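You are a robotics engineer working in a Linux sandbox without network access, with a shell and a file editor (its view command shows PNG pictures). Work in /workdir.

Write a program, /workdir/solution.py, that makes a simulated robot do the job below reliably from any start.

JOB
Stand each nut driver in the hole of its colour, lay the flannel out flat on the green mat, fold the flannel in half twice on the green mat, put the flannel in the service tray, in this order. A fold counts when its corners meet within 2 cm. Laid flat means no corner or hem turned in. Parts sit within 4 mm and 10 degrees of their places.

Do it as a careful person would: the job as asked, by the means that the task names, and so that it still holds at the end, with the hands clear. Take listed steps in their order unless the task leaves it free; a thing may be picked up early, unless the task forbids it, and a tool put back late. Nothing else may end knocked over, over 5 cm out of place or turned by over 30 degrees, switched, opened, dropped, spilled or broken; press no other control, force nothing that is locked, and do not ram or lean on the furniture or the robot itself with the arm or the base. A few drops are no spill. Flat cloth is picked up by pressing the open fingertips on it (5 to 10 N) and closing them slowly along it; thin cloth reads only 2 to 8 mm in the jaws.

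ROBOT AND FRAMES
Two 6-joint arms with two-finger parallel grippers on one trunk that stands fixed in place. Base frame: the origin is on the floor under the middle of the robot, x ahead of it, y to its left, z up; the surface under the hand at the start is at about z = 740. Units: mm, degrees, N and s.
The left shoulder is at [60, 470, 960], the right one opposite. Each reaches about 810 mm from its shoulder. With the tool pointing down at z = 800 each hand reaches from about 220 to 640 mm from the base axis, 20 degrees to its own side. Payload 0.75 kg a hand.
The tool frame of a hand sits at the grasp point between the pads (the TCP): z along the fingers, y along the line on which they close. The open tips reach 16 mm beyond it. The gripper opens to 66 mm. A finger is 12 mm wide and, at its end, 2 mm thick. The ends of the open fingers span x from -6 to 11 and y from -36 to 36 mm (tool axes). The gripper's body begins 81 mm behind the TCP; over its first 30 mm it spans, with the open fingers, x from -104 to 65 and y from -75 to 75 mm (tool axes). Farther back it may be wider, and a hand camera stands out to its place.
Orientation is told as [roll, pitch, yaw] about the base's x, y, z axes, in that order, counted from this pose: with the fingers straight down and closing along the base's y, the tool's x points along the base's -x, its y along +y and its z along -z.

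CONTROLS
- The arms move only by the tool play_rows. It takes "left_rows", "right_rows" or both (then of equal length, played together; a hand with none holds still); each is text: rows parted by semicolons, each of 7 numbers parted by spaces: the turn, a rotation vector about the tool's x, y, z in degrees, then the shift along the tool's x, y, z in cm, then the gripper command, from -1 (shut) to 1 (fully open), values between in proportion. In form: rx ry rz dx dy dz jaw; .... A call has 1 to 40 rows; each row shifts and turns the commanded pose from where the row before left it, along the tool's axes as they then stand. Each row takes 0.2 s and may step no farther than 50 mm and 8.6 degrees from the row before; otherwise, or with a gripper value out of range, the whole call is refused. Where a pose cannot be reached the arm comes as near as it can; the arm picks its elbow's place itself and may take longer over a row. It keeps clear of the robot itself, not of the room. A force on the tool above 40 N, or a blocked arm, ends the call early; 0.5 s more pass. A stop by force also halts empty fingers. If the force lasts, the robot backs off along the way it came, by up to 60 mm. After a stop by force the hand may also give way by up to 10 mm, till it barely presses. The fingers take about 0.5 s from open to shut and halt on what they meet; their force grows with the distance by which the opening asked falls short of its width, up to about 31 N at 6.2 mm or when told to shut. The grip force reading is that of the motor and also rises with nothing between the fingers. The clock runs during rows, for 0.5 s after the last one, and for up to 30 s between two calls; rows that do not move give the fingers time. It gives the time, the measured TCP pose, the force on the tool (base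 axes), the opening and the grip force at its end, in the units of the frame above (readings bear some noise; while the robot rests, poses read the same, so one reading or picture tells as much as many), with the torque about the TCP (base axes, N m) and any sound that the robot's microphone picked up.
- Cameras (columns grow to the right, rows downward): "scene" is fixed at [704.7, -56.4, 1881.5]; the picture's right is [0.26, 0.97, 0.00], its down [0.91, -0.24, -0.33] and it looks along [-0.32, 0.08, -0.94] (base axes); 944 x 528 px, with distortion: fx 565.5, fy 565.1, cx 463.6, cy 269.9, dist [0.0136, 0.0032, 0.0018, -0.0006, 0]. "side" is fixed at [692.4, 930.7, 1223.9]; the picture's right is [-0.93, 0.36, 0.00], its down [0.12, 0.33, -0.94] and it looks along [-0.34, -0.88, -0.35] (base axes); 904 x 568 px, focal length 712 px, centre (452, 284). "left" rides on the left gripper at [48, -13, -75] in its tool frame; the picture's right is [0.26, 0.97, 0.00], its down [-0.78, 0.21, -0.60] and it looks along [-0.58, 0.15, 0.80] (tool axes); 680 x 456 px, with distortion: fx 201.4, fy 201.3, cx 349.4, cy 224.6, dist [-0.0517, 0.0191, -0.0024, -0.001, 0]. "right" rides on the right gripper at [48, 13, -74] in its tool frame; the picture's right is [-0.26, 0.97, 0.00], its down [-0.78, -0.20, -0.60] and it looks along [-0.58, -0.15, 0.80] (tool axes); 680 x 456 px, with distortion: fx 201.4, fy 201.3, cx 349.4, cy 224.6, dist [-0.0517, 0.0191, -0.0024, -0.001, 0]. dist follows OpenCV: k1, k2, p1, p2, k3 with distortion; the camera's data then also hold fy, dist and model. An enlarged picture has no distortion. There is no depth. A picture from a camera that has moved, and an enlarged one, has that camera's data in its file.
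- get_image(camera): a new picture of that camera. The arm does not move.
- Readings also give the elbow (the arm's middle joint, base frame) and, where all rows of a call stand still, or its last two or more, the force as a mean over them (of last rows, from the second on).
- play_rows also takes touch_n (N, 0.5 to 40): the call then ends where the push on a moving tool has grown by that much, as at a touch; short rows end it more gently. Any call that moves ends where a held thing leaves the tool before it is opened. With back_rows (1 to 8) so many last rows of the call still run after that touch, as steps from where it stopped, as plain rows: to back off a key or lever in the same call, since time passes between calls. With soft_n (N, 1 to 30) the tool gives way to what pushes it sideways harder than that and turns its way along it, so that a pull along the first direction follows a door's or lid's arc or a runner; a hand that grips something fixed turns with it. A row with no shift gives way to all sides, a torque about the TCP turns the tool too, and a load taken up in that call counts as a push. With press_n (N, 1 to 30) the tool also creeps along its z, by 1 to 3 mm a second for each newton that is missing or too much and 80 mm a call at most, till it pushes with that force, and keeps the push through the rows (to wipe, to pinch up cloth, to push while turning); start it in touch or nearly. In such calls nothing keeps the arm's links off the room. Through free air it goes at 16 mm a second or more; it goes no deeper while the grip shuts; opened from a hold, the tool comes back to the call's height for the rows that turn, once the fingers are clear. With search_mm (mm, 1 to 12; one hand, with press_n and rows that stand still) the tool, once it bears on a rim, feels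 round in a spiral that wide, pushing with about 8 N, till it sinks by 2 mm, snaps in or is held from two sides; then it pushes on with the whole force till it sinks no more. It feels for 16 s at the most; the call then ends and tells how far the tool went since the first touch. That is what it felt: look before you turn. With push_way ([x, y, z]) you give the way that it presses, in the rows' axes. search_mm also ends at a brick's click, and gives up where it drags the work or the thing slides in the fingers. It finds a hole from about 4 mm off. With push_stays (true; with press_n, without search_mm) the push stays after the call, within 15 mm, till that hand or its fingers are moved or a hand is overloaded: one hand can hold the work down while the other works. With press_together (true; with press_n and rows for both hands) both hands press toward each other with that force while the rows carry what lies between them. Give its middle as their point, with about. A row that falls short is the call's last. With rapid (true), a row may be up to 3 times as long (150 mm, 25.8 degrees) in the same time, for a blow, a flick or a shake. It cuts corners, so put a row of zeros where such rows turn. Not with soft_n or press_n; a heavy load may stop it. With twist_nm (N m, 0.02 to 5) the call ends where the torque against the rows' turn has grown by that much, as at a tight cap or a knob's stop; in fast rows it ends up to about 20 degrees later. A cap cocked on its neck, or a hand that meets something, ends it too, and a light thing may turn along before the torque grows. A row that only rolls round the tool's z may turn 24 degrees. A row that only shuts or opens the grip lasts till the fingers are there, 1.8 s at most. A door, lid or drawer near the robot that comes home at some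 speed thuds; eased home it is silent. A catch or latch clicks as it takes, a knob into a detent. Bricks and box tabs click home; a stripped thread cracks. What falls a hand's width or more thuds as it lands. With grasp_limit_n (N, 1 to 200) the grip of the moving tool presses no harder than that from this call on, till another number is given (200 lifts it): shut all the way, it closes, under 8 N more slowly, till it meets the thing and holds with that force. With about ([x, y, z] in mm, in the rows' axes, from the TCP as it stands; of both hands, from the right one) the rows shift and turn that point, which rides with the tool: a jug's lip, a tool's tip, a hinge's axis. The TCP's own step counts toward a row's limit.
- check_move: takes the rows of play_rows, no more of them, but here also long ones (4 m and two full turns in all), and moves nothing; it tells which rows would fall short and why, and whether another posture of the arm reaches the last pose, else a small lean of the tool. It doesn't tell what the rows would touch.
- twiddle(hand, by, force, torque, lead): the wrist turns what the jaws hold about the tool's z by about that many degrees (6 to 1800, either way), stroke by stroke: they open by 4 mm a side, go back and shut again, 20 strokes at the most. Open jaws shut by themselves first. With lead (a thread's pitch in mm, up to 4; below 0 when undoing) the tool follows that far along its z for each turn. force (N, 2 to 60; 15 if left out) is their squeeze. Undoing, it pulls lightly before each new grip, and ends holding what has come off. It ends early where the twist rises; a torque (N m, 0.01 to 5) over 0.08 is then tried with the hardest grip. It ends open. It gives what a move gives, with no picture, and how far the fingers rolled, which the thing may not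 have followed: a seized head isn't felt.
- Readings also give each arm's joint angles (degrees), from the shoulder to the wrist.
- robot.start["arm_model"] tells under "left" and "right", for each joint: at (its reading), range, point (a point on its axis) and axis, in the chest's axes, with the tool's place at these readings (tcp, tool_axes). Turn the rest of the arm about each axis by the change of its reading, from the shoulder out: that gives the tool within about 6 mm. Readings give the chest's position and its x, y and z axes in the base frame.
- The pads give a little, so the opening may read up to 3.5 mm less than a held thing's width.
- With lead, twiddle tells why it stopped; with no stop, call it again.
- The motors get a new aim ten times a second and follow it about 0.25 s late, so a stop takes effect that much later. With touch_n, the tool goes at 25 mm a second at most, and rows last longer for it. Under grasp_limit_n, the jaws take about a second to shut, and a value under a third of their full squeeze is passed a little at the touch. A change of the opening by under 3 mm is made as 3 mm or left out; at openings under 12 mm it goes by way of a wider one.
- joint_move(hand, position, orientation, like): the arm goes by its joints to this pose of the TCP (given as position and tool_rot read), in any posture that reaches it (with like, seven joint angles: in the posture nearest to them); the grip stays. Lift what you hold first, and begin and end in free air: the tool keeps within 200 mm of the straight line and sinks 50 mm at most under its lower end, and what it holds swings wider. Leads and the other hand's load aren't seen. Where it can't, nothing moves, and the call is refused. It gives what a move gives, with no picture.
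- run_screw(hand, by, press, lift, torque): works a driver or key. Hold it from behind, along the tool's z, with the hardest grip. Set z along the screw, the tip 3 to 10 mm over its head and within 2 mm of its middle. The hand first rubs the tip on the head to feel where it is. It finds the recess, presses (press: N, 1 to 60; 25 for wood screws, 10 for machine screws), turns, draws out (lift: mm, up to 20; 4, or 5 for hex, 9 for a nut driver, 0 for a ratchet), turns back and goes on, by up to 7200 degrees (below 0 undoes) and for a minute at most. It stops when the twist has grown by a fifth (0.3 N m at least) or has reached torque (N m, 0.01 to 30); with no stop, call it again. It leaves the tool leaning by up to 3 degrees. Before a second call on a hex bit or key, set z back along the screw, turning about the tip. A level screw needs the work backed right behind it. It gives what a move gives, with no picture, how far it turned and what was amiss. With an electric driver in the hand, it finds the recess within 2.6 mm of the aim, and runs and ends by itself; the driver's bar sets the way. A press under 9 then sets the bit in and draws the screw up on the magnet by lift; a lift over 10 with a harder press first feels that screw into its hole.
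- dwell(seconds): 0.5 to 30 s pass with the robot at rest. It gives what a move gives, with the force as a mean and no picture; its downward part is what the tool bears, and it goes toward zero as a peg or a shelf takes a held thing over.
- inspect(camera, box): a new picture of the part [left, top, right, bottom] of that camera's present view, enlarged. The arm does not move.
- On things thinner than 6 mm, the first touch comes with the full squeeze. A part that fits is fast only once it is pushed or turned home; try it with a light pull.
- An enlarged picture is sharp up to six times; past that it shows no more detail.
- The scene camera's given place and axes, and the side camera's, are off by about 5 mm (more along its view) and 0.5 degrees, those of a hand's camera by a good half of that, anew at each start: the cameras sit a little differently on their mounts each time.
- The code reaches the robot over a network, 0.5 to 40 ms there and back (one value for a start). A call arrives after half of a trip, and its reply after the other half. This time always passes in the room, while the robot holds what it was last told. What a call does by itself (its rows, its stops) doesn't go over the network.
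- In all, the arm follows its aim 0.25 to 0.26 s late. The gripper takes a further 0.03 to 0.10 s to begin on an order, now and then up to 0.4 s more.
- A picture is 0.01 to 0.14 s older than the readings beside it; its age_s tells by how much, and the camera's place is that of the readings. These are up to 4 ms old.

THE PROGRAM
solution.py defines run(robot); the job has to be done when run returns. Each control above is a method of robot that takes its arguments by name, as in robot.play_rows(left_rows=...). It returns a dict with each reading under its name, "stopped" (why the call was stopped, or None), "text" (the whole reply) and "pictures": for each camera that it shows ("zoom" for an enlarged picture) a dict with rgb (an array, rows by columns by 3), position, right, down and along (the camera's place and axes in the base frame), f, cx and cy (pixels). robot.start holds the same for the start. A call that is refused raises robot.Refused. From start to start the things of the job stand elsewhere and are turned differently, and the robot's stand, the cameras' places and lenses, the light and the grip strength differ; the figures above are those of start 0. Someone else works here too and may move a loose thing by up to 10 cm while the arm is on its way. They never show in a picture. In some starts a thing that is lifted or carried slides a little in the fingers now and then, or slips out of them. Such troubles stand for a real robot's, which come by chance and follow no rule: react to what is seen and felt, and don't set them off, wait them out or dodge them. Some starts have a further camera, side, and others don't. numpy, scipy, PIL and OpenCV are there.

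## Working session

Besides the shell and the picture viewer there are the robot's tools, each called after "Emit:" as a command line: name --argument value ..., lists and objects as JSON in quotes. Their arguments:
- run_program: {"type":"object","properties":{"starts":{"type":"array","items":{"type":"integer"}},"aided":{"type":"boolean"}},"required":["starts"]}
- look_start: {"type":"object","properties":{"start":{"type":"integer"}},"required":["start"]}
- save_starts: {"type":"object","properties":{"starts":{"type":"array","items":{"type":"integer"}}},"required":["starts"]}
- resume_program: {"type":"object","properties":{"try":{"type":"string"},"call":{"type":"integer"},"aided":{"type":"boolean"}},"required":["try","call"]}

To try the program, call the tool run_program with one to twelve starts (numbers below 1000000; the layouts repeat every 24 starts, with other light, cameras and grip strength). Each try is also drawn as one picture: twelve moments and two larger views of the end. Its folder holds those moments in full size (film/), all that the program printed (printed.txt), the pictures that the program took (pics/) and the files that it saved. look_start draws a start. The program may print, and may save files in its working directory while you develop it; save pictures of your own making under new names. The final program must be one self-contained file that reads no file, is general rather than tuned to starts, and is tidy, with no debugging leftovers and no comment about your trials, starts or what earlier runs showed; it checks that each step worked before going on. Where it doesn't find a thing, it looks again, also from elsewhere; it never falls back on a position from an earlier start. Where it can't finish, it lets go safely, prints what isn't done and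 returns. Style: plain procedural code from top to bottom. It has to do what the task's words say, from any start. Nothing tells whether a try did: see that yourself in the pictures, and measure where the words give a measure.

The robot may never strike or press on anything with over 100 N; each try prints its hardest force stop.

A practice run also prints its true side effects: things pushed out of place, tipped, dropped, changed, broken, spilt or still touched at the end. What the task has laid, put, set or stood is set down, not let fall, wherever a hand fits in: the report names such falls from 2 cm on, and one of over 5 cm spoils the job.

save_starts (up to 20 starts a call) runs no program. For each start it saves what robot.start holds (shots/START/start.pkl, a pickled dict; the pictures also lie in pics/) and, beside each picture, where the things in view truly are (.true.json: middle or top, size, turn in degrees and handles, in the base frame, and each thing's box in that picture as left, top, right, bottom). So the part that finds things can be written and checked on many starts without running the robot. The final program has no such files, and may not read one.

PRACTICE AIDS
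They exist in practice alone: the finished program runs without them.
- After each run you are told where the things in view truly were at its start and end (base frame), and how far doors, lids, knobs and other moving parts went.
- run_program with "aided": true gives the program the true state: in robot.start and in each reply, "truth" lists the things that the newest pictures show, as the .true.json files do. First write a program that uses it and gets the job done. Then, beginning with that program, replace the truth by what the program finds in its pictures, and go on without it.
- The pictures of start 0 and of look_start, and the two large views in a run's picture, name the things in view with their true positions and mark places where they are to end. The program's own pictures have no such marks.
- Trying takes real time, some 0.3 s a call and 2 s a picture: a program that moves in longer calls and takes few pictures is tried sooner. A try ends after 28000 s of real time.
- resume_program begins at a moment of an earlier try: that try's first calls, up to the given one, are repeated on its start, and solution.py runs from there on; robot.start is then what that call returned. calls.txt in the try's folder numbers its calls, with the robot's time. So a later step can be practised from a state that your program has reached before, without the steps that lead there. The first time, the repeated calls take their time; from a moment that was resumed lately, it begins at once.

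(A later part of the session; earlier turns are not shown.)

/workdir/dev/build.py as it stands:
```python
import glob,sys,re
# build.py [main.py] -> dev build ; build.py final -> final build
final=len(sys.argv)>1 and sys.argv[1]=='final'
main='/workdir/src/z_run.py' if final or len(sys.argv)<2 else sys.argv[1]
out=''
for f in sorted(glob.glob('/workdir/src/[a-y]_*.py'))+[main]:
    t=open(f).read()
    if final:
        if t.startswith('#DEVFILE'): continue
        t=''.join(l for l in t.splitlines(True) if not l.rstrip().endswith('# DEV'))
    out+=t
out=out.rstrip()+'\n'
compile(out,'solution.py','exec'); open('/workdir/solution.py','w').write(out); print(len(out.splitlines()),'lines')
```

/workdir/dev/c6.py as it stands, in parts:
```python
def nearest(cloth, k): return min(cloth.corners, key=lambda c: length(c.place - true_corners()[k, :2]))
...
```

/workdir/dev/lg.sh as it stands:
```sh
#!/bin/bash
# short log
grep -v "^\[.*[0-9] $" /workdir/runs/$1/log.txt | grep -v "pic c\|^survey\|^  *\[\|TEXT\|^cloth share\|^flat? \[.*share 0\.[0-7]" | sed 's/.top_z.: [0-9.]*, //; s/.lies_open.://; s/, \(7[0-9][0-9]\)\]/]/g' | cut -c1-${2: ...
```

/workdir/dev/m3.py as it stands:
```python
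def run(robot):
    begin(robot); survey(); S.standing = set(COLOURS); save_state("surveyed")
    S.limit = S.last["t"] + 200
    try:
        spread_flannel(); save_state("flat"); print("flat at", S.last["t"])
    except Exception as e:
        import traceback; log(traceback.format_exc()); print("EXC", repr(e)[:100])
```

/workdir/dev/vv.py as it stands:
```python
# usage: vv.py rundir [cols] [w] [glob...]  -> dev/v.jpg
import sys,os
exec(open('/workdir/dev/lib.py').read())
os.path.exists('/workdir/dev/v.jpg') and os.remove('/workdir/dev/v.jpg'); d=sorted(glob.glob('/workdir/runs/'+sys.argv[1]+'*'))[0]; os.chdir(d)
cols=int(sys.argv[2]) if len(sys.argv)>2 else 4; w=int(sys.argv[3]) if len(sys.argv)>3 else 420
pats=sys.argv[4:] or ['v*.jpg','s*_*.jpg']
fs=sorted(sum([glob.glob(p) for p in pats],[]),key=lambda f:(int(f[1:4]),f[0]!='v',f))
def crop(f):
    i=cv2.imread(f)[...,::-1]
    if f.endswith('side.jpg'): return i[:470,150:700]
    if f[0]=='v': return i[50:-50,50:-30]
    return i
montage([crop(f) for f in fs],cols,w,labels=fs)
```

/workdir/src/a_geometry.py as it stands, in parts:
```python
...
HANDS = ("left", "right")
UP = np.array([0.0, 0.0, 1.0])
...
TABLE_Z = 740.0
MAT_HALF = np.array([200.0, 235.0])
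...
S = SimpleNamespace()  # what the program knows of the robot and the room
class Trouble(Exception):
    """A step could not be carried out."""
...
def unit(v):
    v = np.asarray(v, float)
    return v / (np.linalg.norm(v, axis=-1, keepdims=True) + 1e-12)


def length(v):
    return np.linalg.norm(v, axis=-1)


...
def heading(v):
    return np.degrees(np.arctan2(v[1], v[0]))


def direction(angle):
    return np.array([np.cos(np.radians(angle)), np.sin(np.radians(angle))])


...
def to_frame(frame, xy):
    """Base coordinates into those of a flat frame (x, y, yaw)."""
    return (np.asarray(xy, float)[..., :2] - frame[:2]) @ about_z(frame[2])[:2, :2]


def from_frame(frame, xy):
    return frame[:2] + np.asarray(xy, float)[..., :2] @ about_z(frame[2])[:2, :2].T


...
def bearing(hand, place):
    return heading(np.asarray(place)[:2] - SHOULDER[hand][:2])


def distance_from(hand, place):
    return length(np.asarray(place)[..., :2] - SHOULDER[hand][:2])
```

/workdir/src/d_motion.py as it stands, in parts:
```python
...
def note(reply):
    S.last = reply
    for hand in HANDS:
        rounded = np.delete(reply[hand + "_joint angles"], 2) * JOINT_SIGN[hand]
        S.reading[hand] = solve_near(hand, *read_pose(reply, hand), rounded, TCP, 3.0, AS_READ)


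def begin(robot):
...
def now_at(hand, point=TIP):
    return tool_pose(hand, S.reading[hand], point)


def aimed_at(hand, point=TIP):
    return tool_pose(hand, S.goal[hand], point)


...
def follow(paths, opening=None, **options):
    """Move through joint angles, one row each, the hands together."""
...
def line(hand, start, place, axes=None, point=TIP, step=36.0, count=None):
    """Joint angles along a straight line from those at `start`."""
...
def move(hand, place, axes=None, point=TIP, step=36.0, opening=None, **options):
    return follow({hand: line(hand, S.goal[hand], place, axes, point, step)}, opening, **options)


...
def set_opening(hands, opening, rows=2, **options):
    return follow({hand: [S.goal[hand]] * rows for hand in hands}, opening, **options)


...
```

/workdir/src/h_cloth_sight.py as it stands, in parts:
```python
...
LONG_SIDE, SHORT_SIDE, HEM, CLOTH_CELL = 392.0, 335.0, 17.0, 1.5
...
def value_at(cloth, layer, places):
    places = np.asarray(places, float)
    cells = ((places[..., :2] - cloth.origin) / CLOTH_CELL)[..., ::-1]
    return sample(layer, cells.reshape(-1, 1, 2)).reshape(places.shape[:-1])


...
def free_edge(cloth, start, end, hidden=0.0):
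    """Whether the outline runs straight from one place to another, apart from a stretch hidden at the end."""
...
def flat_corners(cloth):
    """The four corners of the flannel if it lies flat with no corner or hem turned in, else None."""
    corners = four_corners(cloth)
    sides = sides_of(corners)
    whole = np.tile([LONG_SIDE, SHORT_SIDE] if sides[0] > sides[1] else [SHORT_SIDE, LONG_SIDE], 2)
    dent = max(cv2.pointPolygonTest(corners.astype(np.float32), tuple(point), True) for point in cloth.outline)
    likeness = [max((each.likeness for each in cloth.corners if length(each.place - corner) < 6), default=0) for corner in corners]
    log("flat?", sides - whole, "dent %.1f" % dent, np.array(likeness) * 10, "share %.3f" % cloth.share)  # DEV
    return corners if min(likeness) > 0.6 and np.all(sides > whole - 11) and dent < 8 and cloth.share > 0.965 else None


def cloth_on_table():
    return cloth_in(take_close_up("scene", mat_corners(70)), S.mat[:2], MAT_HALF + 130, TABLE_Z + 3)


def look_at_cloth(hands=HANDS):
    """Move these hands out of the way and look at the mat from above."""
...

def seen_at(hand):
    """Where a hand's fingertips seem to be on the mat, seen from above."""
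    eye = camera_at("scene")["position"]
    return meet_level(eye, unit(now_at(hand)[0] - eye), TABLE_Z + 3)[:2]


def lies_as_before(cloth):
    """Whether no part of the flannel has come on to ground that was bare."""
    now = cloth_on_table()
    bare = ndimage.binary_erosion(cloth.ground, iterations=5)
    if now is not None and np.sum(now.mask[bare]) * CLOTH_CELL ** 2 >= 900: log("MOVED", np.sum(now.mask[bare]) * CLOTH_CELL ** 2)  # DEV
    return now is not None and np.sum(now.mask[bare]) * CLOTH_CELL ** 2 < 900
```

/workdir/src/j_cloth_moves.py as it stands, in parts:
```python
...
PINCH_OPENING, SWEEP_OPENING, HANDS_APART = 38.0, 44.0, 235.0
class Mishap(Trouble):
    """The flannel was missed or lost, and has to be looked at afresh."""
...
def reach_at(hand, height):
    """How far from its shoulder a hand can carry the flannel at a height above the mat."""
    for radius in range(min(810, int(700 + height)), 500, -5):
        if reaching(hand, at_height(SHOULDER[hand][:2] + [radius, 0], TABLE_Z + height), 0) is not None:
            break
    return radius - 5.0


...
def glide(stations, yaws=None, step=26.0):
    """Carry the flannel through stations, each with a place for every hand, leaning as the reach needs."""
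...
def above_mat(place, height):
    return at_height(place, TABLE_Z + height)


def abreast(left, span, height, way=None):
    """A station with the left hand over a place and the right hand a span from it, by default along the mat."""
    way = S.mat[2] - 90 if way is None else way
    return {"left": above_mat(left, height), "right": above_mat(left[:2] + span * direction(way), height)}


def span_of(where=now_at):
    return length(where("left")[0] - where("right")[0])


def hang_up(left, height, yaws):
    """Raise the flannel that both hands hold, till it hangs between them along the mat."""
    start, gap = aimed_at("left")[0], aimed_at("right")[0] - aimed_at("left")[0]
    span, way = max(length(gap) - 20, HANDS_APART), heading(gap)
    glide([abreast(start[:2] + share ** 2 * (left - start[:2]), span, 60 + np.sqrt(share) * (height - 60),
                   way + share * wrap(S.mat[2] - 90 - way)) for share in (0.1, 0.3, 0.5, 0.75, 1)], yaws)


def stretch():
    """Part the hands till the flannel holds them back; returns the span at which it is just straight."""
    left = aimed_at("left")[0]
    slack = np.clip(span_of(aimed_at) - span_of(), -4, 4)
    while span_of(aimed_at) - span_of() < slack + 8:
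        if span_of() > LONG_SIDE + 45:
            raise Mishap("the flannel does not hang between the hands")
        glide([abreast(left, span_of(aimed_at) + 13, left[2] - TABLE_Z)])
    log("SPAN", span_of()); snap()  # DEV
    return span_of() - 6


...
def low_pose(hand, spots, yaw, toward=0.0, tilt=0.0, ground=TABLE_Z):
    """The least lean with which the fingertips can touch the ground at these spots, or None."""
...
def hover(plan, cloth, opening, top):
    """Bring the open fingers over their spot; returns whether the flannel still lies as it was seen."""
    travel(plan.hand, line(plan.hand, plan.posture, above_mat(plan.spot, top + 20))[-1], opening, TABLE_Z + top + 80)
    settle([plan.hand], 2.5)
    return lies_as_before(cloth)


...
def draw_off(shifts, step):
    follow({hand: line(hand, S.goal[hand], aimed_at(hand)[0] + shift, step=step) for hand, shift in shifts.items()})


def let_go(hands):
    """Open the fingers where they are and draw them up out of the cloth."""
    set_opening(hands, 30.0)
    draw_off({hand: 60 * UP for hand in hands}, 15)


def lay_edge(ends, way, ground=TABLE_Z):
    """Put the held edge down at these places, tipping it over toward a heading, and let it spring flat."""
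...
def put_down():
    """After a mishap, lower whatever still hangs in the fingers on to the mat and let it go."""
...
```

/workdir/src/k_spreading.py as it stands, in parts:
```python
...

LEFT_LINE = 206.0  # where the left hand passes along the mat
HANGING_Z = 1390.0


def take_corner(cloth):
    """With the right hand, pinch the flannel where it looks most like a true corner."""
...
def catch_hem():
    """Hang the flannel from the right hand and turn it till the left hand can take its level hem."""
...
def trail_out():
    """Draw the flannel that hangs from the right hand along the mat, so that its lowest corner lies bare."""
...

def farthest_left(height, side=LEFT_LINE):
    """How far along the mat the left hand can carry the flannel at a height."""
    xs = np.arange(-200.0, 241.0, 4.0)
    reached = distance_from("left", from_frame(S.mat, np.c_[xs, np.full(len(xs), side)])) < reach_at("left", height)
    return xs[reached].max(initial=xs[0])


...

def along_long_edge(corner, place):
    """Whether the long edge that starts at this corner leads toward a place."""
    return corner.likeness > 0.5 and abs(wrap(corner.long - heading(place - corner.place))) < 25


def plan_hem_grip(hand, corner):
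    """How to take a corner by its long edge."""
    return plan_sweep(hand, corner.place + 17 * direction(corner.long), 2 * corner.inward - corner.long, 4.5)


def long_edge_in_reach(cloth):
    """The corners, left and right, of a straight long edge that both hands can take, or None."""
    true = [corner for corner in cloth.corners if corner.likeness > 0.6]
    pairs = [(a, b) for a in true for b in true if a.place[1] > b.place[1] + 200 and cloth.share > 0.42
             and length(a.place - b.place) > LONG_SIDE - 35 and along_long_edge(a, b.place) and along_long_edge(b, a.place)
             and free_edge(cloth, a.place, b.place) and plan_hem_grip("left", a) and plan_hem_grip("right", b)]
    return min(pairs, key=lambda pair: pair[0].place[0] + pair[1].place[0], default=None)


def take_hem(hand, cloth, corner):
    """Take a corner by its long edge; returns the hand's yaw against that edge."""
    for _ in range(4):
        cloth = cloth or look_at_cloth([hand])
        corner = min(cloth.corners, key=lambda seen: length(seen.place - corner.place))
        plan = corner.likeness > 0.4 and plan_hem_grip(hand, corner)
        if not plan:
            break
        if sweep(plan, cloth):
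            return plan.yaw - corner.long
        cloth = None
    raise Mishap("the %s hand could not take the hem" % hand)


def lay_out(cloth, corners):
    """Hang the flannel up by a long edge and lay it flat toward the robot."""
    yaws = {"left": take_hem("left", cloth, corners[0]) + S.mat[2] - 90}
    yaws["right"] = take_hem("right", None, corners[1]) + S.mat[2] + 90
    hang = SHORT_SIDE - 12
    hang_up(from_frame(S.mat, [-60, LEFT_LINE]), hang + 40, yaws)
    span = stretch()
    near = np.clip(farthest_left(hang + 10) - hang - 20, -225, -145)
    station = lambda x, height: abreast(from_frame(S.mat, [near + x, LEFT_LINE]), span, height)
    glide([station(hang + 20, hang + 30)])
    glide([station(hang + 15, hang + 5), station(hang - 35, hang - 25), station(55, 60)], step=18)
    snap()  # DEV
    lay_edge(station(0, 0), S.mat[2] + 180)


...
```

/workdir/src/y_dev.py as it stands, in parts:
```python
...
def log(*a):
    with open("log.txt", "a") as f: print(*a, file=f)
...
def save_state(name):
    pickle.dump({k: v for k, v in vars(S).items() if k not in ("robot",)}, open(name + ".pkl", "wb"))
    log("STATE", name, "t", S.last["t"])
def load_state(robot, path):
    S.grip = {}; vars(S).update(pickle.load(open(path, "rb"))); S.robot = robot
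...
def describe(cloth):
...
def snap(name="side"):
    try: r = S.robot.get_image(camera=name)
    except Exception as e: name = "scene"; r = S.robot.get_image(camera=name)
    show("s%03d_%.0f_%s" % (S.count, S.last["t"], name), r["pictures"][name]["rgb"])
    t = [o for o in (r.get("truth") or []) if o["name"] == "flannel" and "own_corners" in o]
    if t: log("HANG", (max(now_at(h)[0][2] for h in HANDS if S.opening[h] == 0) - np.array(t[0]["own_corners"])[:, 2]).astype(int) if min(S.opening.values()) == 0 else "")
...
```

```bash
cd /workdir; python3 - <<'EOF'
import re
p='src/k_spreading.py'; s=open(p).read()
s=s.replace('''LEFT_LINE = 206.0  # where the left hand passes along the mat
HANGING_Z = 1390.0
''','''HANGING_Z = 1390.0
HANG = SHORT_SIDE - 24  # from the fingertips down to the free edge, held by a long edge
FLAP = 21.0  # how far a held edge lies beyond the fingertips when it is put down
''')
a=s.index('def farthest_left'); b=s.index('def along_long_edge')
s=s[:a]+'''def farthest_left(height, side):
    """How far along the mat the left hand can carry the flannel at a height."""
    xs = np.arange(-200.0, 241.0, 4.0)
    reached = distance_from("left", from_frame(S.mat, np.c_[xs, np.full(len(xs), side)])) < reach_at("left", height)
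    return xs[reached].max(initial=xs[0])


def home_corner():
    """Where on the mat the flannel's near left corner is to lie: the nearer the left shoulder, the farther the mat is."""
    far = np.clip((distance_from("left", S.mat) - 840) / 100, 0, 1)
    return np.array([max(-168 - 20 * far, 247 - S.mat[0]), 205 + 18 * far])


def slanted(left_x, right_x, span, height, side):
    """A station with the hands a span apart, each at its own distance along the mat."""
    slant = np.degrees(np.arcsin(np.clip((right_x - left_x) / span, -0.6, 0.6)))
    return abreast(from_frame(S.mat, [left_x, side]), span, height, S.mat[2] - 90 + slant)


def lay_away(span):
    """Lay the flannel that hangs roughly by a long edge down away from the robot, so that its free edge lies nearest."""
    near, side = home_corner() + [12, span - 382]
    near = max(near, 285 - S.mat[0])
    while farthest_left(130, side) < near + 140:
        side += 5
    left = min(190.0, farthest_left(130, side) - near)
    stations = [slanted(near + x, near + x + lead, span, height, side)
                for x, lead, height in ((-20, 0, 365), (-20, 0, 335), (35, 0, 235), (left, min(50, 190 - left), 270 - left))]
    glide(stations, step=18)
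    let_go(HANDS)


def open_up(cloth):
    """Get a long edge of the flannel to lie straight on the near side of the mat."""
    take_corner(cloth)
    if not catch_hem():
        return trail_out()
    end = abreast(from_frame(S.mat, [-100, home_corner()[1] - 35]), 290, 390)
    halfway = {hand: (aimed_at(hand)[0] + end[hand]) / 2 for hand in HANDS}
    halfway["right"] += 60 * unit(halfway["right"] - halfway["left"])
    glide([halfway, end])
    lay_away(stretch() - 6)


'''+s[b:]
a=s.index('def long_edge_in_reach'); b=s.index('def take_hem')
s=s[:a]+'''def straight_long_edge(cloth):
    """The corners, left and right, of the nearest long edge that lies straight and bare, or None."""
    true = [corner for corner in cloth.corners if corner.likeness > 0.6]
    pairs = [(a, b) for a in true for b in true if a.place[1] > b.place[1] + 300 and cloth.share > 0.42
             and length(a.place - b.place) > LONG_SIDE - 35 and along_long_edge(a, b.place) and along_long_edge(b, a.place)
             and free_edge(cloth, a.place, b.place)]
    return min(pairs, key=lambda pair: pair[0].place[0] + pair[1].place[0], default=None)


def in_reach(pair):
    return all(plan_hem_grip(hand, corner) for hand, corner in zip(HANDS, pair))


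'''+s[b:]
a=s.index('def lay_out')
s=s[:a]+'''def hang_by_edge(cloth, pair):
    """Hang the flannel up by the corners of a long edge; returns how to make stations along the mat for it."""
    yaws = {"left": take_hem("left", cloth, pair[0]) + S.mat[2] - 90}
    yaws["right"] = take_hem("right", None, pair[1]) + S.mat[2] + 90
    side = home_corner()[1] - 22
    hang_up(from_frame(S.mat, [-70, side]), HANG + 50, yaws)
    span = stretch()
    return lambda x, height: abreast(from_frame(S.mat, [x, side]), span, height)


def lay_out(cloth, pair):
    """Lay the flannel flat toward the robot. Where the left arm is too short, its free edge is fed out along the mat."""
    station = hang_by_edge(cloth, pair)
    near = home_corner()[0] + FLAP
    far = min(near + HANG + 20, farthest_left(HANG + 10, home_corner()[1] - 22))
    glide([station(far, HANG + 40)])
    glide([station(far, HANG + 20), station(far - 40, HANG - 25), station(far - 42, far - near - 42), station(near + 55, 58)], step=18)
    snap()  # DEV
    lay_edge(station(near, 0), S.mat[2] + 180)


def slide(cloth, shift):
    """Press two fingertips on the flannel near its leading edge and slide it along the mat."""
    spots = cloth.middle + np.arange(260, 0, -5)[:, None] * unit(shift)
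    plans = (low_pose(hand, [spot, spot + shift], bearing(hand, spot + shift))
             for spot in spots[value_at(cloth, cloth.depth, spots) > 30] for hand in HANDS[::-1])
    plan = next(filter(None, plans), None)
    log("slide", shift, plan and (plan.hand, plan.spot, plan.lean))  # DEV
    if plan and hover(plan, cloth, PINCH_OPENING, 15.0):
        hand = plan.hand
        move(hand, above_mat(plan.spot, 2), step=7)
        path = line(hand, S.goal[hand], above_mat(plan.spot + shift, 2), step=8)
        follow({hand: [S.goal[hand]] * 2 + path}, press_n=3.0, push_way=list(plan.axes.T @ -UP))
        draw_off({hand: 50 * UP}, 12)


def spread_flannel():
    """Get the flannel flat on the mat, a long edge toward the robot; returns how it lies, and that edge's corners."""
    slides = 0
    for _ in range(20):
        cloth = look_at_cloth()
        save_state("round%d" % S.count)  # DEV
        if S.last["t"] > getattr(S, "limit", 1e9): break  # DEV
        try:
            pair, corners = straight_long_edge(cloth), flat_corners(cloth)
            on_mat = corners is not None and np.all(np.abs(to_frame(S.mat, corners)) < MAT_HALF + 1)
            if pair and on_mat and in_reach(pair):
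                return cloth, pair
            if pair and (corners is not None or not in_reach(pair)) and pair[0].place[0] < cloth.middle[0] and slides < 2:
                slides += 1
                local = to_frame(S.mat, cloth.outline)
                shift = np.maximum(home_corner() - to_frame(S.mat, pair[0].place), 2 - MAT_HALF - local.min(0))
                slide(cloth, from_frame(S.mat, shift) - S.mat[:2])
                continue
            slides = 0
            if pair and in_reach(pair):
                lay_out(cloth, pair)
            else:
                open_up(cloth)
        except Mishap as mishap:
            log("MISHAP", mishap)  # DEV
            put_down()
    raise Trouble("the flannel could not be laid flat")


'''
open(p,'w').write(s)
p='src/j_cloth_moves.py'; s=open(p).read()
s=s.replace("    return span_of() - 6\n","    return span_of()\n")
open(p,'w').write(s)
EOF
cat > src/l_folding.py <<'EOF'
# ---------------------------------------------------------------- folding the flannel

def near_edge(cloth, ys):
    """Where along the mat the flannel's near edge lies at these places across it, past whatever hides a part of it."""
    local = to_frame(S.mat, cloth.outline)
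    columns = np.arange(min(ys) + 10, max(ys) - 10, 6.0)
    xs = np.array([local[np.abs(local[:, 1] - y) < 3, 0].min(initial=MAT_HALF[0]) for y in columns])
    fits = [np.polyfit(columns[[i, j]], xs[[i, j]], 1) for i in range(0, len(xs), 2) for j in range(i + 12, len(xs), 2)]
    misses = np.array([xs - np.polyval(fit, columns) for fit in fits])
    close = np.abs(misses[np.argmax(np.sum(np.abs(misses) < 3, 1) - 2 * np.sum(misses < -6, 1))]) < 4
    return np.polyval(np.polyfit(columns[close], xs[close], 1), ys)


def fold_lengthwise(cloth, pair):
    """Lay half of the flannel down away from the robot, and the other half back on top of it."""
    station = hang_by_edge(cloth, pair)
    near = max(home_corner()[0] + 8, 275 - S.mat[0])
    glide([station(near - 15, HANG + 40)])
    glide([station(near - 15, HANG + 15), station(near + 25, HANG - 30), station(near + 170, HANG - 160)], step=18)
    snap()  # DEV
    lower = cloth_on_table()
    describe(lower)  # DEV
    if lower is None:
        raise Mishap("the flannel is hidden")
    ys = [to_frame(S.mat, now_at(hand)[0])[1] for hand in HANDS]
    edge = near_edge(lower, ys)
    log("near edge", edge - near, ys)  # DEV
    ends = lambda x, height: {hand: above_mat(from_frame(S.mat, [edge[i] + FLAP + x, ys[i]]), height) for i, hand in enumerate(HANDS)}
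    glide([ends(120, 130), ends(45, 55)], step=18)
    snap()  # DEV
    lay_edge(ends(0, 0), S.mat[2] + 180, TABLE_Z + 2)
EOF
cat > dev/m5.py <<'EOF'
def run(robot):
    begin(robot); load_state(robot, "/workdir/runs/031_start3/round3.pkl"); note(robot.start); S.limit = 1e9
    cloth, pair = spread_flannel()
    fold_lengthwise(cloth, pair)
    cloth = look_at_cloth(); save_state("fold1"); snap()
EOF
python3 dev/build.py dev/m5.py
```

```text
2072 lines
```

Emit:
resume_program --try "runs/031_start3" --call 156 --aided true

```text
start 3: the program crashed; ended at 262 s after 0 calls; force stops 0; side effects: none; picture: runs/032_start3/film.png
truly, at the start (base frame, mm): service tray middle [463.0, 332.0, 769.0], turned -90.0 degrees; red nut driver middle [444.0, 263.0, 756.0], turned -90.0 degrees; orange nut driver middle [443.0, 447.0, 756.0], turned -90.0 degrees; yellow nut driver middle [443.0, 217.0, 756.0], turned -90.0 degrees; green nut driver middle [443.0, 355.0, 756.0], turned -90.0 degrees; blue nut driver middle [444.0, 401.0, 756.0], turned -90.0 degrees; black nut driver middle [443.0, 309.0, 756.0], turned -90.0 degrees; flannel middle [478.0, -79.0, 763.0], its own corners [[552.0, -91.0, 741.0], [474.0, -187.0, 743.0], [370.0, -134.0, 741.0], [547.0, 18.0, 741.0]], 20% lying open; green mat top [490.0, -78.0, 740.0], turned -90.0 degrees; service tray top [442.0, 332.0, 746.0], turned -90.0 degrees
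truly, at the end (base frame, mm): service tray middle [463.0, 332.0, 769.0], turned -90.0 degrees; red nut driver middle [444.0, 263.0, 756.0], turned -90.0 degrees; orange nut driver middle [443.0, 447.0, 756.0], turned -90.0 degrees; yellow nut driver middle [443.0, 217.0, 756.0], turned -90.0 degrees; green nut driver middle [443.0, 355.0, 756.0], turned -90.0 degrees; blue nut driver middle [444.0, 401.0, 756.0], turned -90.0 degrees; black nut driver middle [443.0, 309.0, 756.0], turned -90.0 degrees; flannel middle [493.0, -38.0, 741.0], its own corners [[663.0, 156.0, 741.0], [651.0, -238.0, 741.0], [325.0, -226.0, 741.0], [327.0, 152.0, 742.0]], 99% lying open; green mat top [490.0, -78.0, 740.0], turned -90.0 degrees; service tray top [442.0, 332.0, 746.0], turned -90.0 degrees; folded blue work t-shirt middle [514.0, 671.0, 769.0], turned -89.0 degrees; folded blue work t-shirt middle [531.0, 676.0, 749.0], turned -91.0 degrees
Traceback (most recent call last):
  File "solution.py", line 2069, in run
    begin(robot); load_state(robot, "/workdir/runs/031_start3/round3.pkl"); note(robot.start); S.limit = 1e9
    ~~~~~^^^^^^^
  File "solution.py", line 571, in begin
    S.lens = {"scene": robot.start["pictures"]["scene"]}
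                       ~~~~~~~~~~~~~~~~~~~~~~~^^^^^^^^^
KeyError: 'scene'
```

```bash
cd /workdir; r=$(ls runs | tail -1); echo $r; dev/lg.sh $r 150; python3 dev/vv.py $r 4 450 'v*.jpg' 's*_*.jpg'
```

```text
032_start3grep: /workdir/runs/032_start3/log.txt: No such file or directory
Traceback (most recent call last):
  File "/workdir/dev/vv.py", line 13, in <module>
    montage([crop(f) for f in fs],cols,w,labels=fs)
    ~~~~~~~^^^^^^^^^^^^^^^^^^^^^^^^^^^^^^^^^^^^^^^^
  File "<string>", line 25, in montage
ValueError: max() iterable argument is empty
```

View /workdir/dev/v.jpg

```text
The path /workdir/dev/v.jpg does not exist. Please provide a valid path.
```

```bash
cd /workdir; sed -i 's/begin(robot); load_state/load_state/' dev/m5.py; python3 dev/build.py dev/m5.py
```

```text
2072 lines
```

Emit:
resume_program --try "runs/031_start3" --call 156 --aided true

```text
start 3: the program ran to its end; ended at 457 s after 119 calls; force stops 0; side effects: none; picture: runs/033_start3/film.png
truly, at the start (base frame, mm): service tray middle [463.0, 332.0, 769.0], turned -90.0 degrees; red nut driver middle [444.0, 263.0, 756.0], turned -90.0 degrees; orange nut driver middle [443.0, 447.0, 756.0], turned -90.0 degrees; yellow nut driver middle [443.0, 217.0, 756.0], turned -90.0 degrees; green nut driver middle [443.0, 355.0, 756.0], turned -90.0 degrees; blue nut driver middle [444.0, 401.0, 756.0], turned -90.0 degrees; black nut driver middle [443.0, 309.0, 756.0], turned -90.0 degrees; flannel middle [478.0, -79.0, 763.0], its own corners [[552.0, -91.0, 741.0], [474.0, -187.0, 743.0], [370.0, -134.0, 741.0], [547.0, 18.0, 741.0]], 20% lying open; green mat top [490.0, -78.0, 740.0], turned -90.0 degrees; service tray top [442.0, 332.0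, 746.0], turned -90.0 degrees
truly, at the end (base frame, mm): service tray middle [463.0, 332.0, 769.0], turned -90.0 degrees; red nut driver middle [444.0, 263.0, 756.0], turned -90.0 degrees; orange nut driver middle [443.0, 447.0, 756.0], turned -90.0 degrees; yellow nut driver middle [443.0, 217.0, 756.0], turned -90.0 degrees; green nut driver middle [443.0, 355.0, 756.0], turned -90.0 degrees; blue nut driver middle [444.0, 401.0, 756.0], turned -90.0 degrees; black nut driver middle [443.0, 309.0, 756.0], turned -90.0 degrees; flannel middle [371.0, -80.0, 744.0], its own corners [[328.0, 111.0, 741.0], [349.0, -276.0, 741.0], [311.0, -268.0, 760.0], [302.0, 114.0, 755.0]], 46% lying open; green mat top [490.0, -78.0, 740.0], turned -90.0 degrees; service tray top [442.0, 332.0, 746.0], turned -90.0 degrees; folded blue work t-shirt middle [514.0, 671.0, 769.0], turned -89.0 degrees; folded blue work t-shirt middle [531.0, 676.0, 749.0], turned -91.0 degrees
```

```bash
cd /workdir; r=$(ls runs | tail -1); echo $r; dev/lg.sh $r 150; python3 dev/vv.py $r 4 450 'v*.jpg' 's*_*.jpg'
```

```text
033_start3
TRUTH [[663, 156], [651, -238], [325, -226], [327, 152]] { 0.99}
STATE round26 t 262.1
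flat? [-11.1  -5.6   1.4   2.6] dent 5.9 [ 9.5 10.  10.   9.9] share 0.999
grip left [349.  137.3] yaw -81 lean 0 at [370.2 135.4 742.1] w 1.9 g 32.3
HELD sweep True 1.9
TRUTH [[664, 156], [650, -236], [319, -220], [365, 149]] { 0.97}
grip right [ 336.2 -206.3] yaw 87 lean 0 at [ 361.3 -200.4  742.4] w 2.4 g 33.0
HELD sweep True 2.4
SPAN 345.9341828669145
HANG [320 304  -7 -13]
HANG [ 54  54 -13 -13]
lay edge left [346.1 103.6 740. ] 0 [ 3.4 -0.  -9.4]
lay edge right [ 344.  -242.3  740. ] 0 [ 3.4 -0.  -9.4]
HANG [ 12  12 -12 -11]
TRUTH [[660, 124], [646, -269], [319, -253], [324, 125]] { 0.99}
STATE round30 t 310.1
flat? [-7.9 -4.5  2.5  2.1] dent 11.8 [ 8.6  6.4 10.   9.4] share 1.001
grip left [345.3 109.8] yaw -84 lean 0 at [365.2 105.9 741.9] w 2.7 g 3.1
HELD sweep True 1.9
TRUTH [[658, 126], [646, -267], [313, -250], [361, 120]] { 0.96}
grip right [ 329.9 -237.6] yaw 85 lean 0 at [ 355.  -232.8  742.6] w 1.9 g 33.1
HELD sweep True 1.9
SPAN 350.8016918777935
HANG [320 302 -13 -15]
HANG [ 55  55 -12 -14]
lay edge left [346.1 103.6 740. ] 0 [ 3.4 -0.  -9.4]
lay edge right [ 343.9 -247.2  740. ] 0 [ 3.4 -0.  -9.4]
HANG [ 12  12 -11 -12]
TRUTH [[662, 120], [647, -273], [321, -257], [325, 124]] { 0.99}
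STATE round34 t 358.2
flat? [-8.9 -5.5  3.1  3.8] dent 9.3 [ 8.1  7.3 10.   9.8] share 1.005
grip left [344.8 106. ] yaw -83 lean 0 at [364.8 103.9 741.8] w 2.7 g 4.4
HELD sweep True 2.7
TRUTH [[661, 122], [645, -271], [314, -252], [363, 115]] { 0.96}
grip right [ 330.5 -239.4] yaw 85 lean 0 at [ 354.5 -234.9  742.6] w 2.2 g 7.4
HELD sweep True 2.2
SPAN 358.65645745013103
HANG [319 302   2 -13]
HANG [ 55  55   2 -10]
lay edge left [346.1 103.6 740. ] 0 [ 3.4 -0.  -9.4]
lay edge right [ 343.9 -255.   740. ] 0 [ 3.4 -0.  -9.4]
HANG [11 11  1 -8]
TRUTH [[662, 132], [660, -262], [331, -262], [327, 124]] { 0.98}
STATE round38 t 407.5
flat? [-5.5 -5.3  3.9  3.8] dent 6.4 [ 8.2  7.  10.   7.9] share 1.005
grip left [347.  108.5] yaw -81 lean 0 at [367.1 106.  741.9] w 2.7 g 5.4
HELD sweep True 2.2
TRUTH [[660, 133], [660, -261], [328, -260], [363, 125]] { 0.98}
grip right [ 343.3 -243.8] yaw 88 lean 0 at [ 369.7 -237.8  742.4] w 1.9 g 30.3
HELD sweep True 1.9
SPAN 366.9477675034341
HANG [323 303 -11 -13]
HANG [150 150 -11 -14]
TRUTH [[335, 109], [349, -277], [501, -273, 903], [499, 116, 905]] { 0.61}
near edge [-30.5 -20.4] [np.float64(180.59779056078898), np.float64(-180.9620830038887)]
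HANG [ 52  52 -11 -15]
lay edge left [323.6 101.4 740. ] 0 [ 3.4 -0.  -9.4]
lay edge right [ 331.5 -260.2  740. ] 0 [ 3.4 -0.  -9.4]
HANG [ 13  13 -11 -13]
TRUTH [[328, 111], [349, -276], [311, -268], [302, 114]] { 0.46}
STATE fold1 t 457.1
HANG 
```

View /workdir/dev/v.jpg

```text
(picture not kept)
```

```bash
cd /workdir; python3 - <<'EOF'
p='src/h_cloth_sight.py'; s=open(p).read()
s=s.replace("min(likeness) > 0.6 and np.all(sides > whole - 11) and dent < 8 and cloth.share > 0.965","min(likeness) > 0.55 and np.all(sides > whole - 14) and dent < 14 and cloth.share > 0.97")
a=s.index('def seen_at'); b=s.index('def lies_as_before'); s=s[:a]+s[b:]
open(p,'w').write(s)
p='src/k_spreading.py'; s=open(p).read()
a=s.index('def lay_out'); b=s.index('def slide')
s=s[:a]+'''def touch_down(station, x, way):
    """Bring the hanging flannel to rest, then trail its free edge on to the mat, so that it does not curl under."""
    glide([station(x, HANG + 40)])
    set_opening(HANDS, 0.0, 5)
    glide([station(x, HANG + 22), station(x + 75 * way, HANG - 28)], step=14)


def lay_out(cloth, pair):
    """Lay the flannel flat toward the robot. Where the left arm is too short, its free edge is fed out along the mat."""
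    station = hang_by_edge(cloth, pair)
    near = home_corner()[0] + FLAP
    far = min(near + HANG + 48, farthest_left(HANG + 10, home_corner()[1] - 22))
    touch_down(station, far, -1)
    snap()  # DEV
    glide([station(far - 76, far - 76 - near)], step=14)
    snap()  # DEV
    glide([station(near + 55, 58)], step=18)
    snap()  # DEV
    lay_edge(station(near, 0), S.mat[2] + 180)


'''+s[b:]
open(p,'w').write(s)
p='src/l_folding.py'; s=open(p).read()
s=s.replace('''    glide([station(near - 15, HANG + 40)])
    glide([station(near - 15, HANG + 15), station(near + 25, HANG - 30), station(near + 170, HANG - 160)], step=18)
''','''    touch_down(station, near - 40, 1)
    snap()  # DEV
    glide([station(near + 170, HANG - 160)], step=18)
''')
open(p,'w').write(s)
EOF
cat > dev/res.py <<'EOF'
#!/usr/bin/env python3
# res.py RUN STATE -> call number
import sys,re,pickle
run,st=sys.argv[1:3]
t=[l.split()[-1] for l in open(f'/workdir/runs/{run}/log.txt') if l.startswith('STATE '+st+' ')][-1]
print(t,[l.split()[0] for l in open(f'/workdir/runs/{run}/calls.txt') if re.match(r'\d+ '+re.escape(t)+' s',l)])
EOF
cat > dev/mk.sh <<'EOF'
#!/bin/bash
# mk.sh RUN STATE 'python body' : build a resume main
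cd /workdir; python3 dev/res.py $1 $2
{ echo "def run(robot):"; echo "    load_state(robot, '/workdir/runs/$1/$2.pkl'); note(robot.start); S.limit = 1e9"; echo "    try:"; echo "$3" | sed 's/^/        /'; echo "    except Exception as e:"; echo "        import traceback; log(traceback.format_exc()); print('EXC', repr(e)[:100])"; } > dev/m_tmp.py
python3 dev/build.py dev/m_tmp.py
EOF
cat > dev/last.sh <<'EOF'
#!/bin/bash
cd /workdir; r=$(ls runs | tail -1); echo $r; dev/lg.sh $r 150 | grep -v "^HELD .* True\|^HANG $"; set -f; python3 dev/vv.py $r ${1:-5} ${2:-360} ${3:-v*.jpg s*_*.jpg}
EOF
chmod +x dev/mk.sh dev/last.sh; dev/mk.sh 033_start3 round38 'cloth, pair = spread_flannel(); fold_lengthwise(cloth, pair); cloth = look_at_cloth(); save_state("fold1"); snap()'
```

```text
407.5 ['241', '242']
2078 lines
```

Emit:
resume_program --try "runs/033_start3" --call 241 --aided true

```text
start 3: the program ran to its end; ended at 459 s after 36 calls; force stops 0; side effects: none; picture: runs/034_start3/film.png
truly, at the start (base frame, mm): service tray middle [463.0, 332.0, 769.0], turned -90.0 degrees; red nut driver middle [444.0, 263.0, 756.0], turned -90.0 degrees; orange nut driver middle [443.0, 447.0, 756.0], turned -90.0 degrees; yellow nut driver middle [443.0, 217.0, 756.0], turned -90.0 degrees; green nut driver middle [443.0, 355.0, 756.0], turned -90.0 degrees; blue nut driver middle [444.0, 401.0, 756.0], turned -90.0 degrees; black nut driver middle [443.0, 309.0, 756.0], turned -90.0 degrees; flannel middle [478.0, -79.0, 763.0], its own corners [[552.0, -91.0, 741.0], [474.0, -187.0, 743.0], [370.0, -134.0, 741.0], [547.0, 18.0, 741.0]], 20% lying open; green mat top [490.0, -78.0, 740.0], turned -90.0 degrees; service tray top [442.0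, 332.0, 746.0], turned -90.0 degrees
truly, at the end (base frame, mm): service tray middle [463.0, 332.0, 769.0], turned -90.0 degrees; red nut driver middle [444.0, 263.0, 756.0], turned -90.0 degrees; orange nut driver middle [443.0, 447.0, 756.0], turned -90.0 degrees; yellow nut driver middle [443.0, 217.0, 756.0], turned -90.0 degrees; green nut driver middle [443.0, 355.0, 756.0], turned -90.0 degrees; blue nut driver middle [444.0, 401.0, 756.0], turned -90.0 degrees; black nut driver middle [443.0, 309.0, 756.0], turned -90.0 degrees; flannel middle [391.0, -74.0, 743.0], its own corners [[316.0, 123.0, 741.0], [370.0, -257.0, 741.0], [309.0, -256.0, 741.0], [317.0, 120.0, 744.0]], 49% lying open; green mat top [490.0, -78.0, 740.0], turned -90.0 degrees; service tray top [442.0, 332.0, 746.0], turned -90.0 degrees; folded blue work t-shirt middle [514.0, 671.0, 769.0], turned -89.0 degrees; folded blue work t-shirt middle [531.0, 676.0, 749.0], turned -91.0 degrees
```

```bash
/workdir/dev/last.sh
```

```text
034_start3
TRUTH [[662, 132], [660, -262], [331, -262], [327, 124]] { 0.98}
STATE round39 t 407.5
flat? [-4.8 -5.2  5.1  3.6] dent 6.5 [ 8.1  6.7 10.   7.6] share 1.005
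grip left [347.1 109.3] yaw -81 lean 0 at [367.2 107.3 742. ] w 1.6 g 32.3
TRUTH [[661, 132], [660, -261], [328, -259], [363, 116]] { 0.98}
grip right [ 343.  -244.3] yaw 91 lean 0 at [ 368.4 -238.6  742.7] w 1.9 g 32.4
SPAN 361.3575503354414
HANG [319 304  -6 -16]
HANG [281 281  -7 -17]
HANG [148 148  -7 -17]
TRUTH [[317, 121], [370, -257], [500, -272, 897], [498, 110, 907]] { 0.57}
near edge [-14.  -22.4] [np.float64(181.878266602628), np.float64(-176.05428746139194)]
HANG [ 52  52  -7 -16]
lay edge left [340.1 102.6 740. ] 0 [ 3.4 -0.  -9.4]
lay edge right [ 329.5 -255.3  740. ] 0 [ 3.4 -0.  -9.4]
HANG [ 12  12  -7 -14]
TRUTH [[316, 123], [370, -257], [309, -256], [317, 120]] { 0.49}
STATE fold1 t 458.5
```

View /workdir/dev/v.jpg

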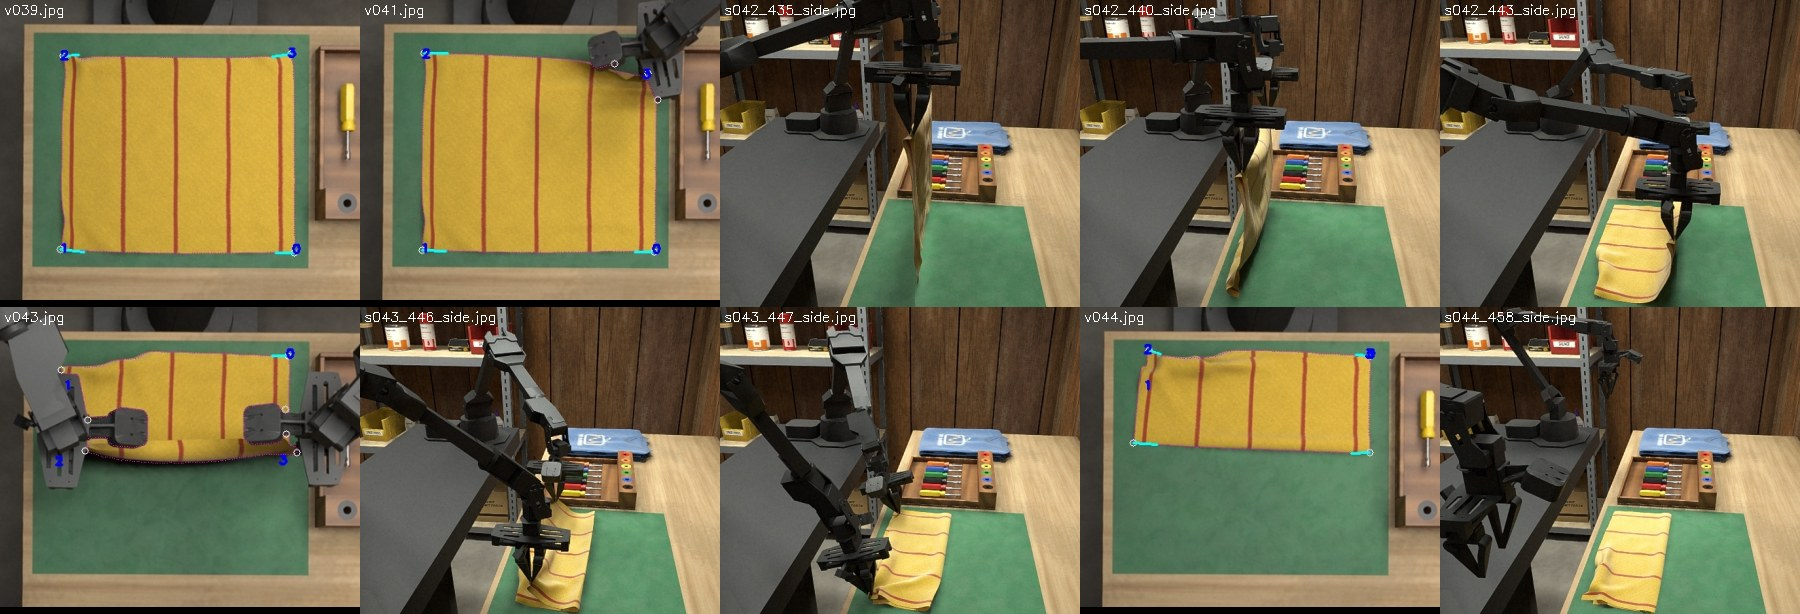

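```bash
cd /workdir; python3 - <<'EOF'
import cv2,numpy as np,glob
fs=sorted(glob.glob('runs/034_start3/s042*'))+sorted(glob.glob('runs/033_start3/s041*'))
ims=[cv2.resize(cv2.imread(f)[330:568,330:620],None,fx=1.25,fy=1.25,interpolation=cv2.INTER_CUBIC) for f in fs]
cv2.imwrite('dev/v.jpg',np.hstack(ims))
EOF
grep -A8 "SPAN" runs/034_start3/log.txt | cut -c1-200
```

```text
SPAN 361.3575503354414
HANG [319 304  -6 -16]
[ 357  436.5] n6  | l [ 293.2  101.8 1088.5] e[ 0.1 -2.2 -2.5] q[-58  19  57   1 107  34] F[  6 -10   4] w1.6 g33 | r [ 289.3 -255.5 1091.2] e[-1.6  1.9  0.2] q[ 43  -8  90   3  96 -49] F[6 5 4] w1.9 
[ 360  438.0] n5  | l [ 293.   102.  1088.5] e[-0.1 -2.  -2.5] q[-58  19  57   1 107  34] F[  6 -10   5] w1.6 g33 | r [ 288.7 -255.8 1091.2] e[-2.2  1.6  0.2] q[ 43  -8  90   2  96 -49] F[6 4 4] w1.9 
[ 367  440.2] n8  | l [ 366.8  101.9 1021.5] e[-1.3 -1.6 -1.5] q[-51  26  58   1  98  41] F[-7  7 -4] w1.6 g33 | r [ 366.  -256.2 1022.5] e[ 0.2  1.6 -0.5] q[ 35   3  91   2  85 -57] F[-6 -3 -3] w1.9 
HANG [281 281  -7 -17]
[ 376  443.0] n11  | l [501.5 101.6 888.3] e[-1.6 -1.1 -2.7] q[-40  52  38   0  91  52] F[-12  10  -2] w1.6 g33 | r [ 499.4 -256.4  889.7] e[-1.5  2.3 -1.3] q[ 26  30  77   3  72 -66] F[-9 -3  0] w1.9
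HANG [148 148  -7 -17]
   pic c043_scenez
```

View /workdir/dev/v.jpg

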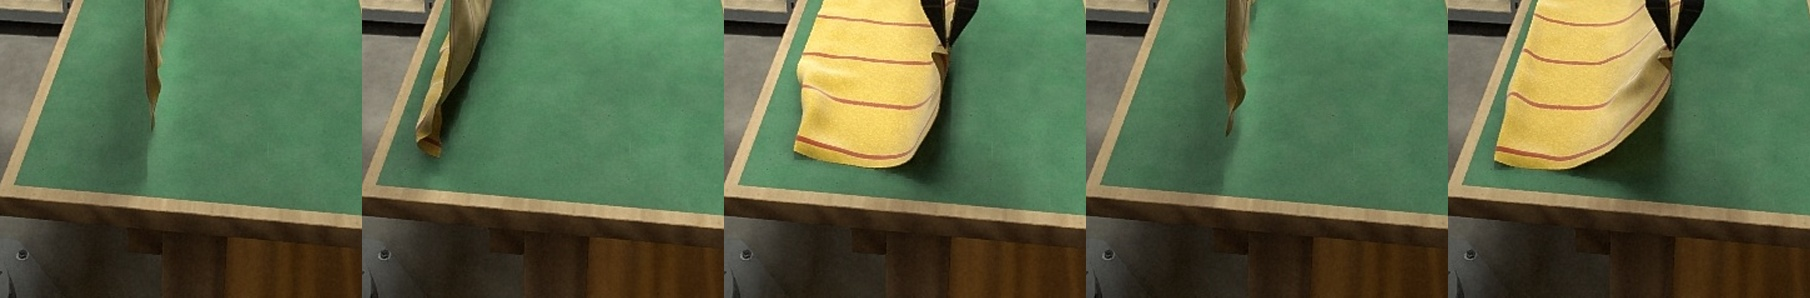

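```bash
cd /workdir; python3 - <<'EOF'
p='src/k_spreading.py'; s=open(p).read()
a=s.index('def hang_by_edge'); b=s.index('def slide')
s=s[:a]+'''def lift_edge(cloth, pair, place, height):
    """Take a long edge by its corners and stretch it in the air along the mat; returns the span of the hands."""
    yaws = {"left": take_hem("left", cloth, pair[0]) + S.mat[2] - 90}
    yaws["right"] = take_hem("right", None, pair[1]) + S.mat[2] + 90
    hang_up(from_frame(S.mat, place), height, yaws)
    return stretch()


def lay_out(cloth, pair):
    """Lay the flannel flat toward the robot. Where the left arm is too short, its free edge is fed out along the mat."""
    near, side = home_corner() + [FLAP, -22]
    span = lift_edge(cloth, pair, [-70, side], HANG + 50)
    station = lambda x, height: abreast(from_frame(S.mat, [x, side]), span, height)
    far = min(near + HANG + 25, farthest_left(HANG + 10, side))
    glide([station(far, HANG + 40)])
    glide([station(far, HANG + 20), station(far - 45, HANG - 25)], step=18)
    snap()  # DEV
    glide([station(far - 46, far - 46 - near), station(near + 55, 58)], step=18)
    snap()  # DEV
    lay_edge(station(near, 0), S.mat[2] + 180)


'''+s[b:]
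open(p,'w').write(s)
EOF
cat > src/l_folding.py <<'EOF'
# ---------------------------------------------------------------- folding the flannel

def far_corners():
    """The two corners, left and right, of the far edge that still lies on the mat."""
    cloth = cloth_on_table()
    describe(cloth)  # DEV
    true = [corner.place for corner in cloth.corners if corner.likeness > 0.5] if cloth else []
    pairs = [(a, b) for a in true for b in true if a[1] > b[1] and abs(length(a - b) - LONG_SIDE) < 20
             and min(a[0], b[0]) > cloth.outline[:, 0].max() - 60]
    if not pairs:
        raise Mishap("the far edge of the flannel is not to be seen")
    return np.array(max(pairs, key=lambda pair: pair[0][0] + pair[1][0]))


def fold_lengthwise(cloth, pair):
    """Lift the near edge, draw the flannel within reach, and carry that edge over to the far one."""
    spine = np.clip(farthest_left(20, home_corner()[1] - 17) - 140, -215, -175)
    span = lift_edge(cloth, pair, [spine, to_frame(S.mat, pair[0].place)[1] - 20], SHORT_SIDE / 2 - 8)
    for short, height in ((90, 100), (40, 52)):
        corners = far_corners()
        way = heading(corners[1] - corners[0])
        left = corners.mean(0) - span / 2 * direction(way) - FLAP * direction(way + 90)
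        log("far corners", corners.ravel(), "left", left)  # DEV
        glide([abreast(left - short * direction(way + 90), span, height, way)], step=14)
        snap()  # DEV
    lay_edge(abreast(left, span, 0, way), way + 90, TABLE_Z + 2)
EOF
dev/mk.sh 033_start3 round38 'cloth, pair = spread_flannel(); fold_lengthwise(cloth, pair); cloth = look_at_cloth(); save_state("fold1"); snap()'
```

```text
407.5 ['241', '242']
2063 lines
```

Emit:
resume_program --try "runs/033_start3" --call 241 --aided true

```text
start 3: the program ran to its end; ended at 452 s after 34 calls; force stops 0; side effects: none; picture: runs/035_start3/film.png
truly, at the start (base frame, mm): service tray middle [463.0, 332.0, 769.0], turned -90.0 degrees; red nut driver middle [444.0, 263.0, 756.0], turned -90.0 degrees; orange nut driver middle [443.0, 447.0, 756.0], turned -90.0 degrees; yellow nut driver middle [443.0, 217.0, 756.0], turned -90.0 degrees; green nut driver middle [443.0, 355.0, 756.0], turned -90.0 degrees; blue nut driver middle [444.0, 401.0, 756.0], turned -90.0 degrees; black nut driver middle [443.0, 309.0, 756.0], turned -90.0 degrees; flannel middle [478.0, -79.0, 763.0], its own corners [[552.0, -91.0, 741.0], [474.0, -187.0, 743.0], [370.0, -134.0, 741.0], [547.0, 18.0, 741.0]], 20% lying open; green mat top [490.0, -78.0, 740.0], turned -90.0 degrees; service tray top [442.0, 332.0, 746.0], turned -90.0 degrees
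truly, at the end (base frame, mm): service tray middle [463.0, 332.0, 769.0], turned -90.0 degrees; red nut driver middle [444.0, 263.0, 756.0], turned -90.0 degrees; orange nut driver middle [443.0, 447.0, 756.0], turned -90.0 degrees; yellow nut driver middle [443.0, 217.0, 756.0], turned -90.0 degrees; green nut driver middle [443.0, 355.0, 756.0], turned -90.0 degrees; blue nut driver middle [444.0, 401.0, 756.0], turned -90.0 degrees; black nut driver middle [443.0, 309.0, 756.0], turned -90.0 degrees; flannel middle [450.0, -77.0, 742.0], its own corners [[514.0, 122.0, 741.0], [551.0, -266.0, 741.0], [549.0, -260.0, 746.0], [510.0, 126.0, 741.0]], 51% lying open; green mat top [490.0, -78.0, 740.0], turned -90.0 degrees; service tray top [442.0, 332.0, 746.0], turned -90.0 degrees; folded blue work t-shirt middle [514.0, 671.0, 769.0], turned -89.0 degrees; folded blue work t-shirt middle [531.0, 676.0, 749.0], turned -91.0 degrees
```

```bash
/workdir/dev/last.sh
```

```text
035_start3
TRUTH [[662, 132], [660, -262], [331, -262], [327, 124]] { 0.98}
STATE round39 t 407.5
flat? [-4.8 -5.2  5.1  3.6] dent 6.5 [ 8.1  6.7 10.   7.6] share 1.005
grip left [347.1 109.3] yaw -81 lean 0 at [367.6 107.  742.1] w 1.9 g 32.3
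TRUTH [[660, 133], [660, -261], [329, -261], [364, 117]] { 0.98}
grip right [ 343.3 -244.7] yaw 91 lean 0 at [ 368.6 -238.3  742.7] w 1.9 g 30.3
SPAN 367.0554385258496
HANG [159 159  -8 -16]
TRUTH [[514, 122], [536, -266], [314, -284, 909], [309, 110, 917]] { 0.67}
far corners [ 519.2  119.5  538.8 -270.3] left [498.8 106.8]
HANG [ 98  98  -8 -17]
TRUTH [[514, 122], [537, -266], [427, -275, 847], [405, 113, 857]] { 0.52}
far corners [ 519.8  119.6  539.6 -270. ] left [499.4 107. ]
HANG [ 49  49  -7 -18]
lay edge left [499.4 107.  740. ] 0 [  0.   0. -10.]
lay edge right [ 518.  -259.6  740. ] 0 [-3.4 -0.2 -9.4]
HANG [ 10  10  -7 -18]
TRUTH [[514, 122], [551, -266], [549, -260], [510, 126]] { 0.51}
STATE fold1 t 451.4
```

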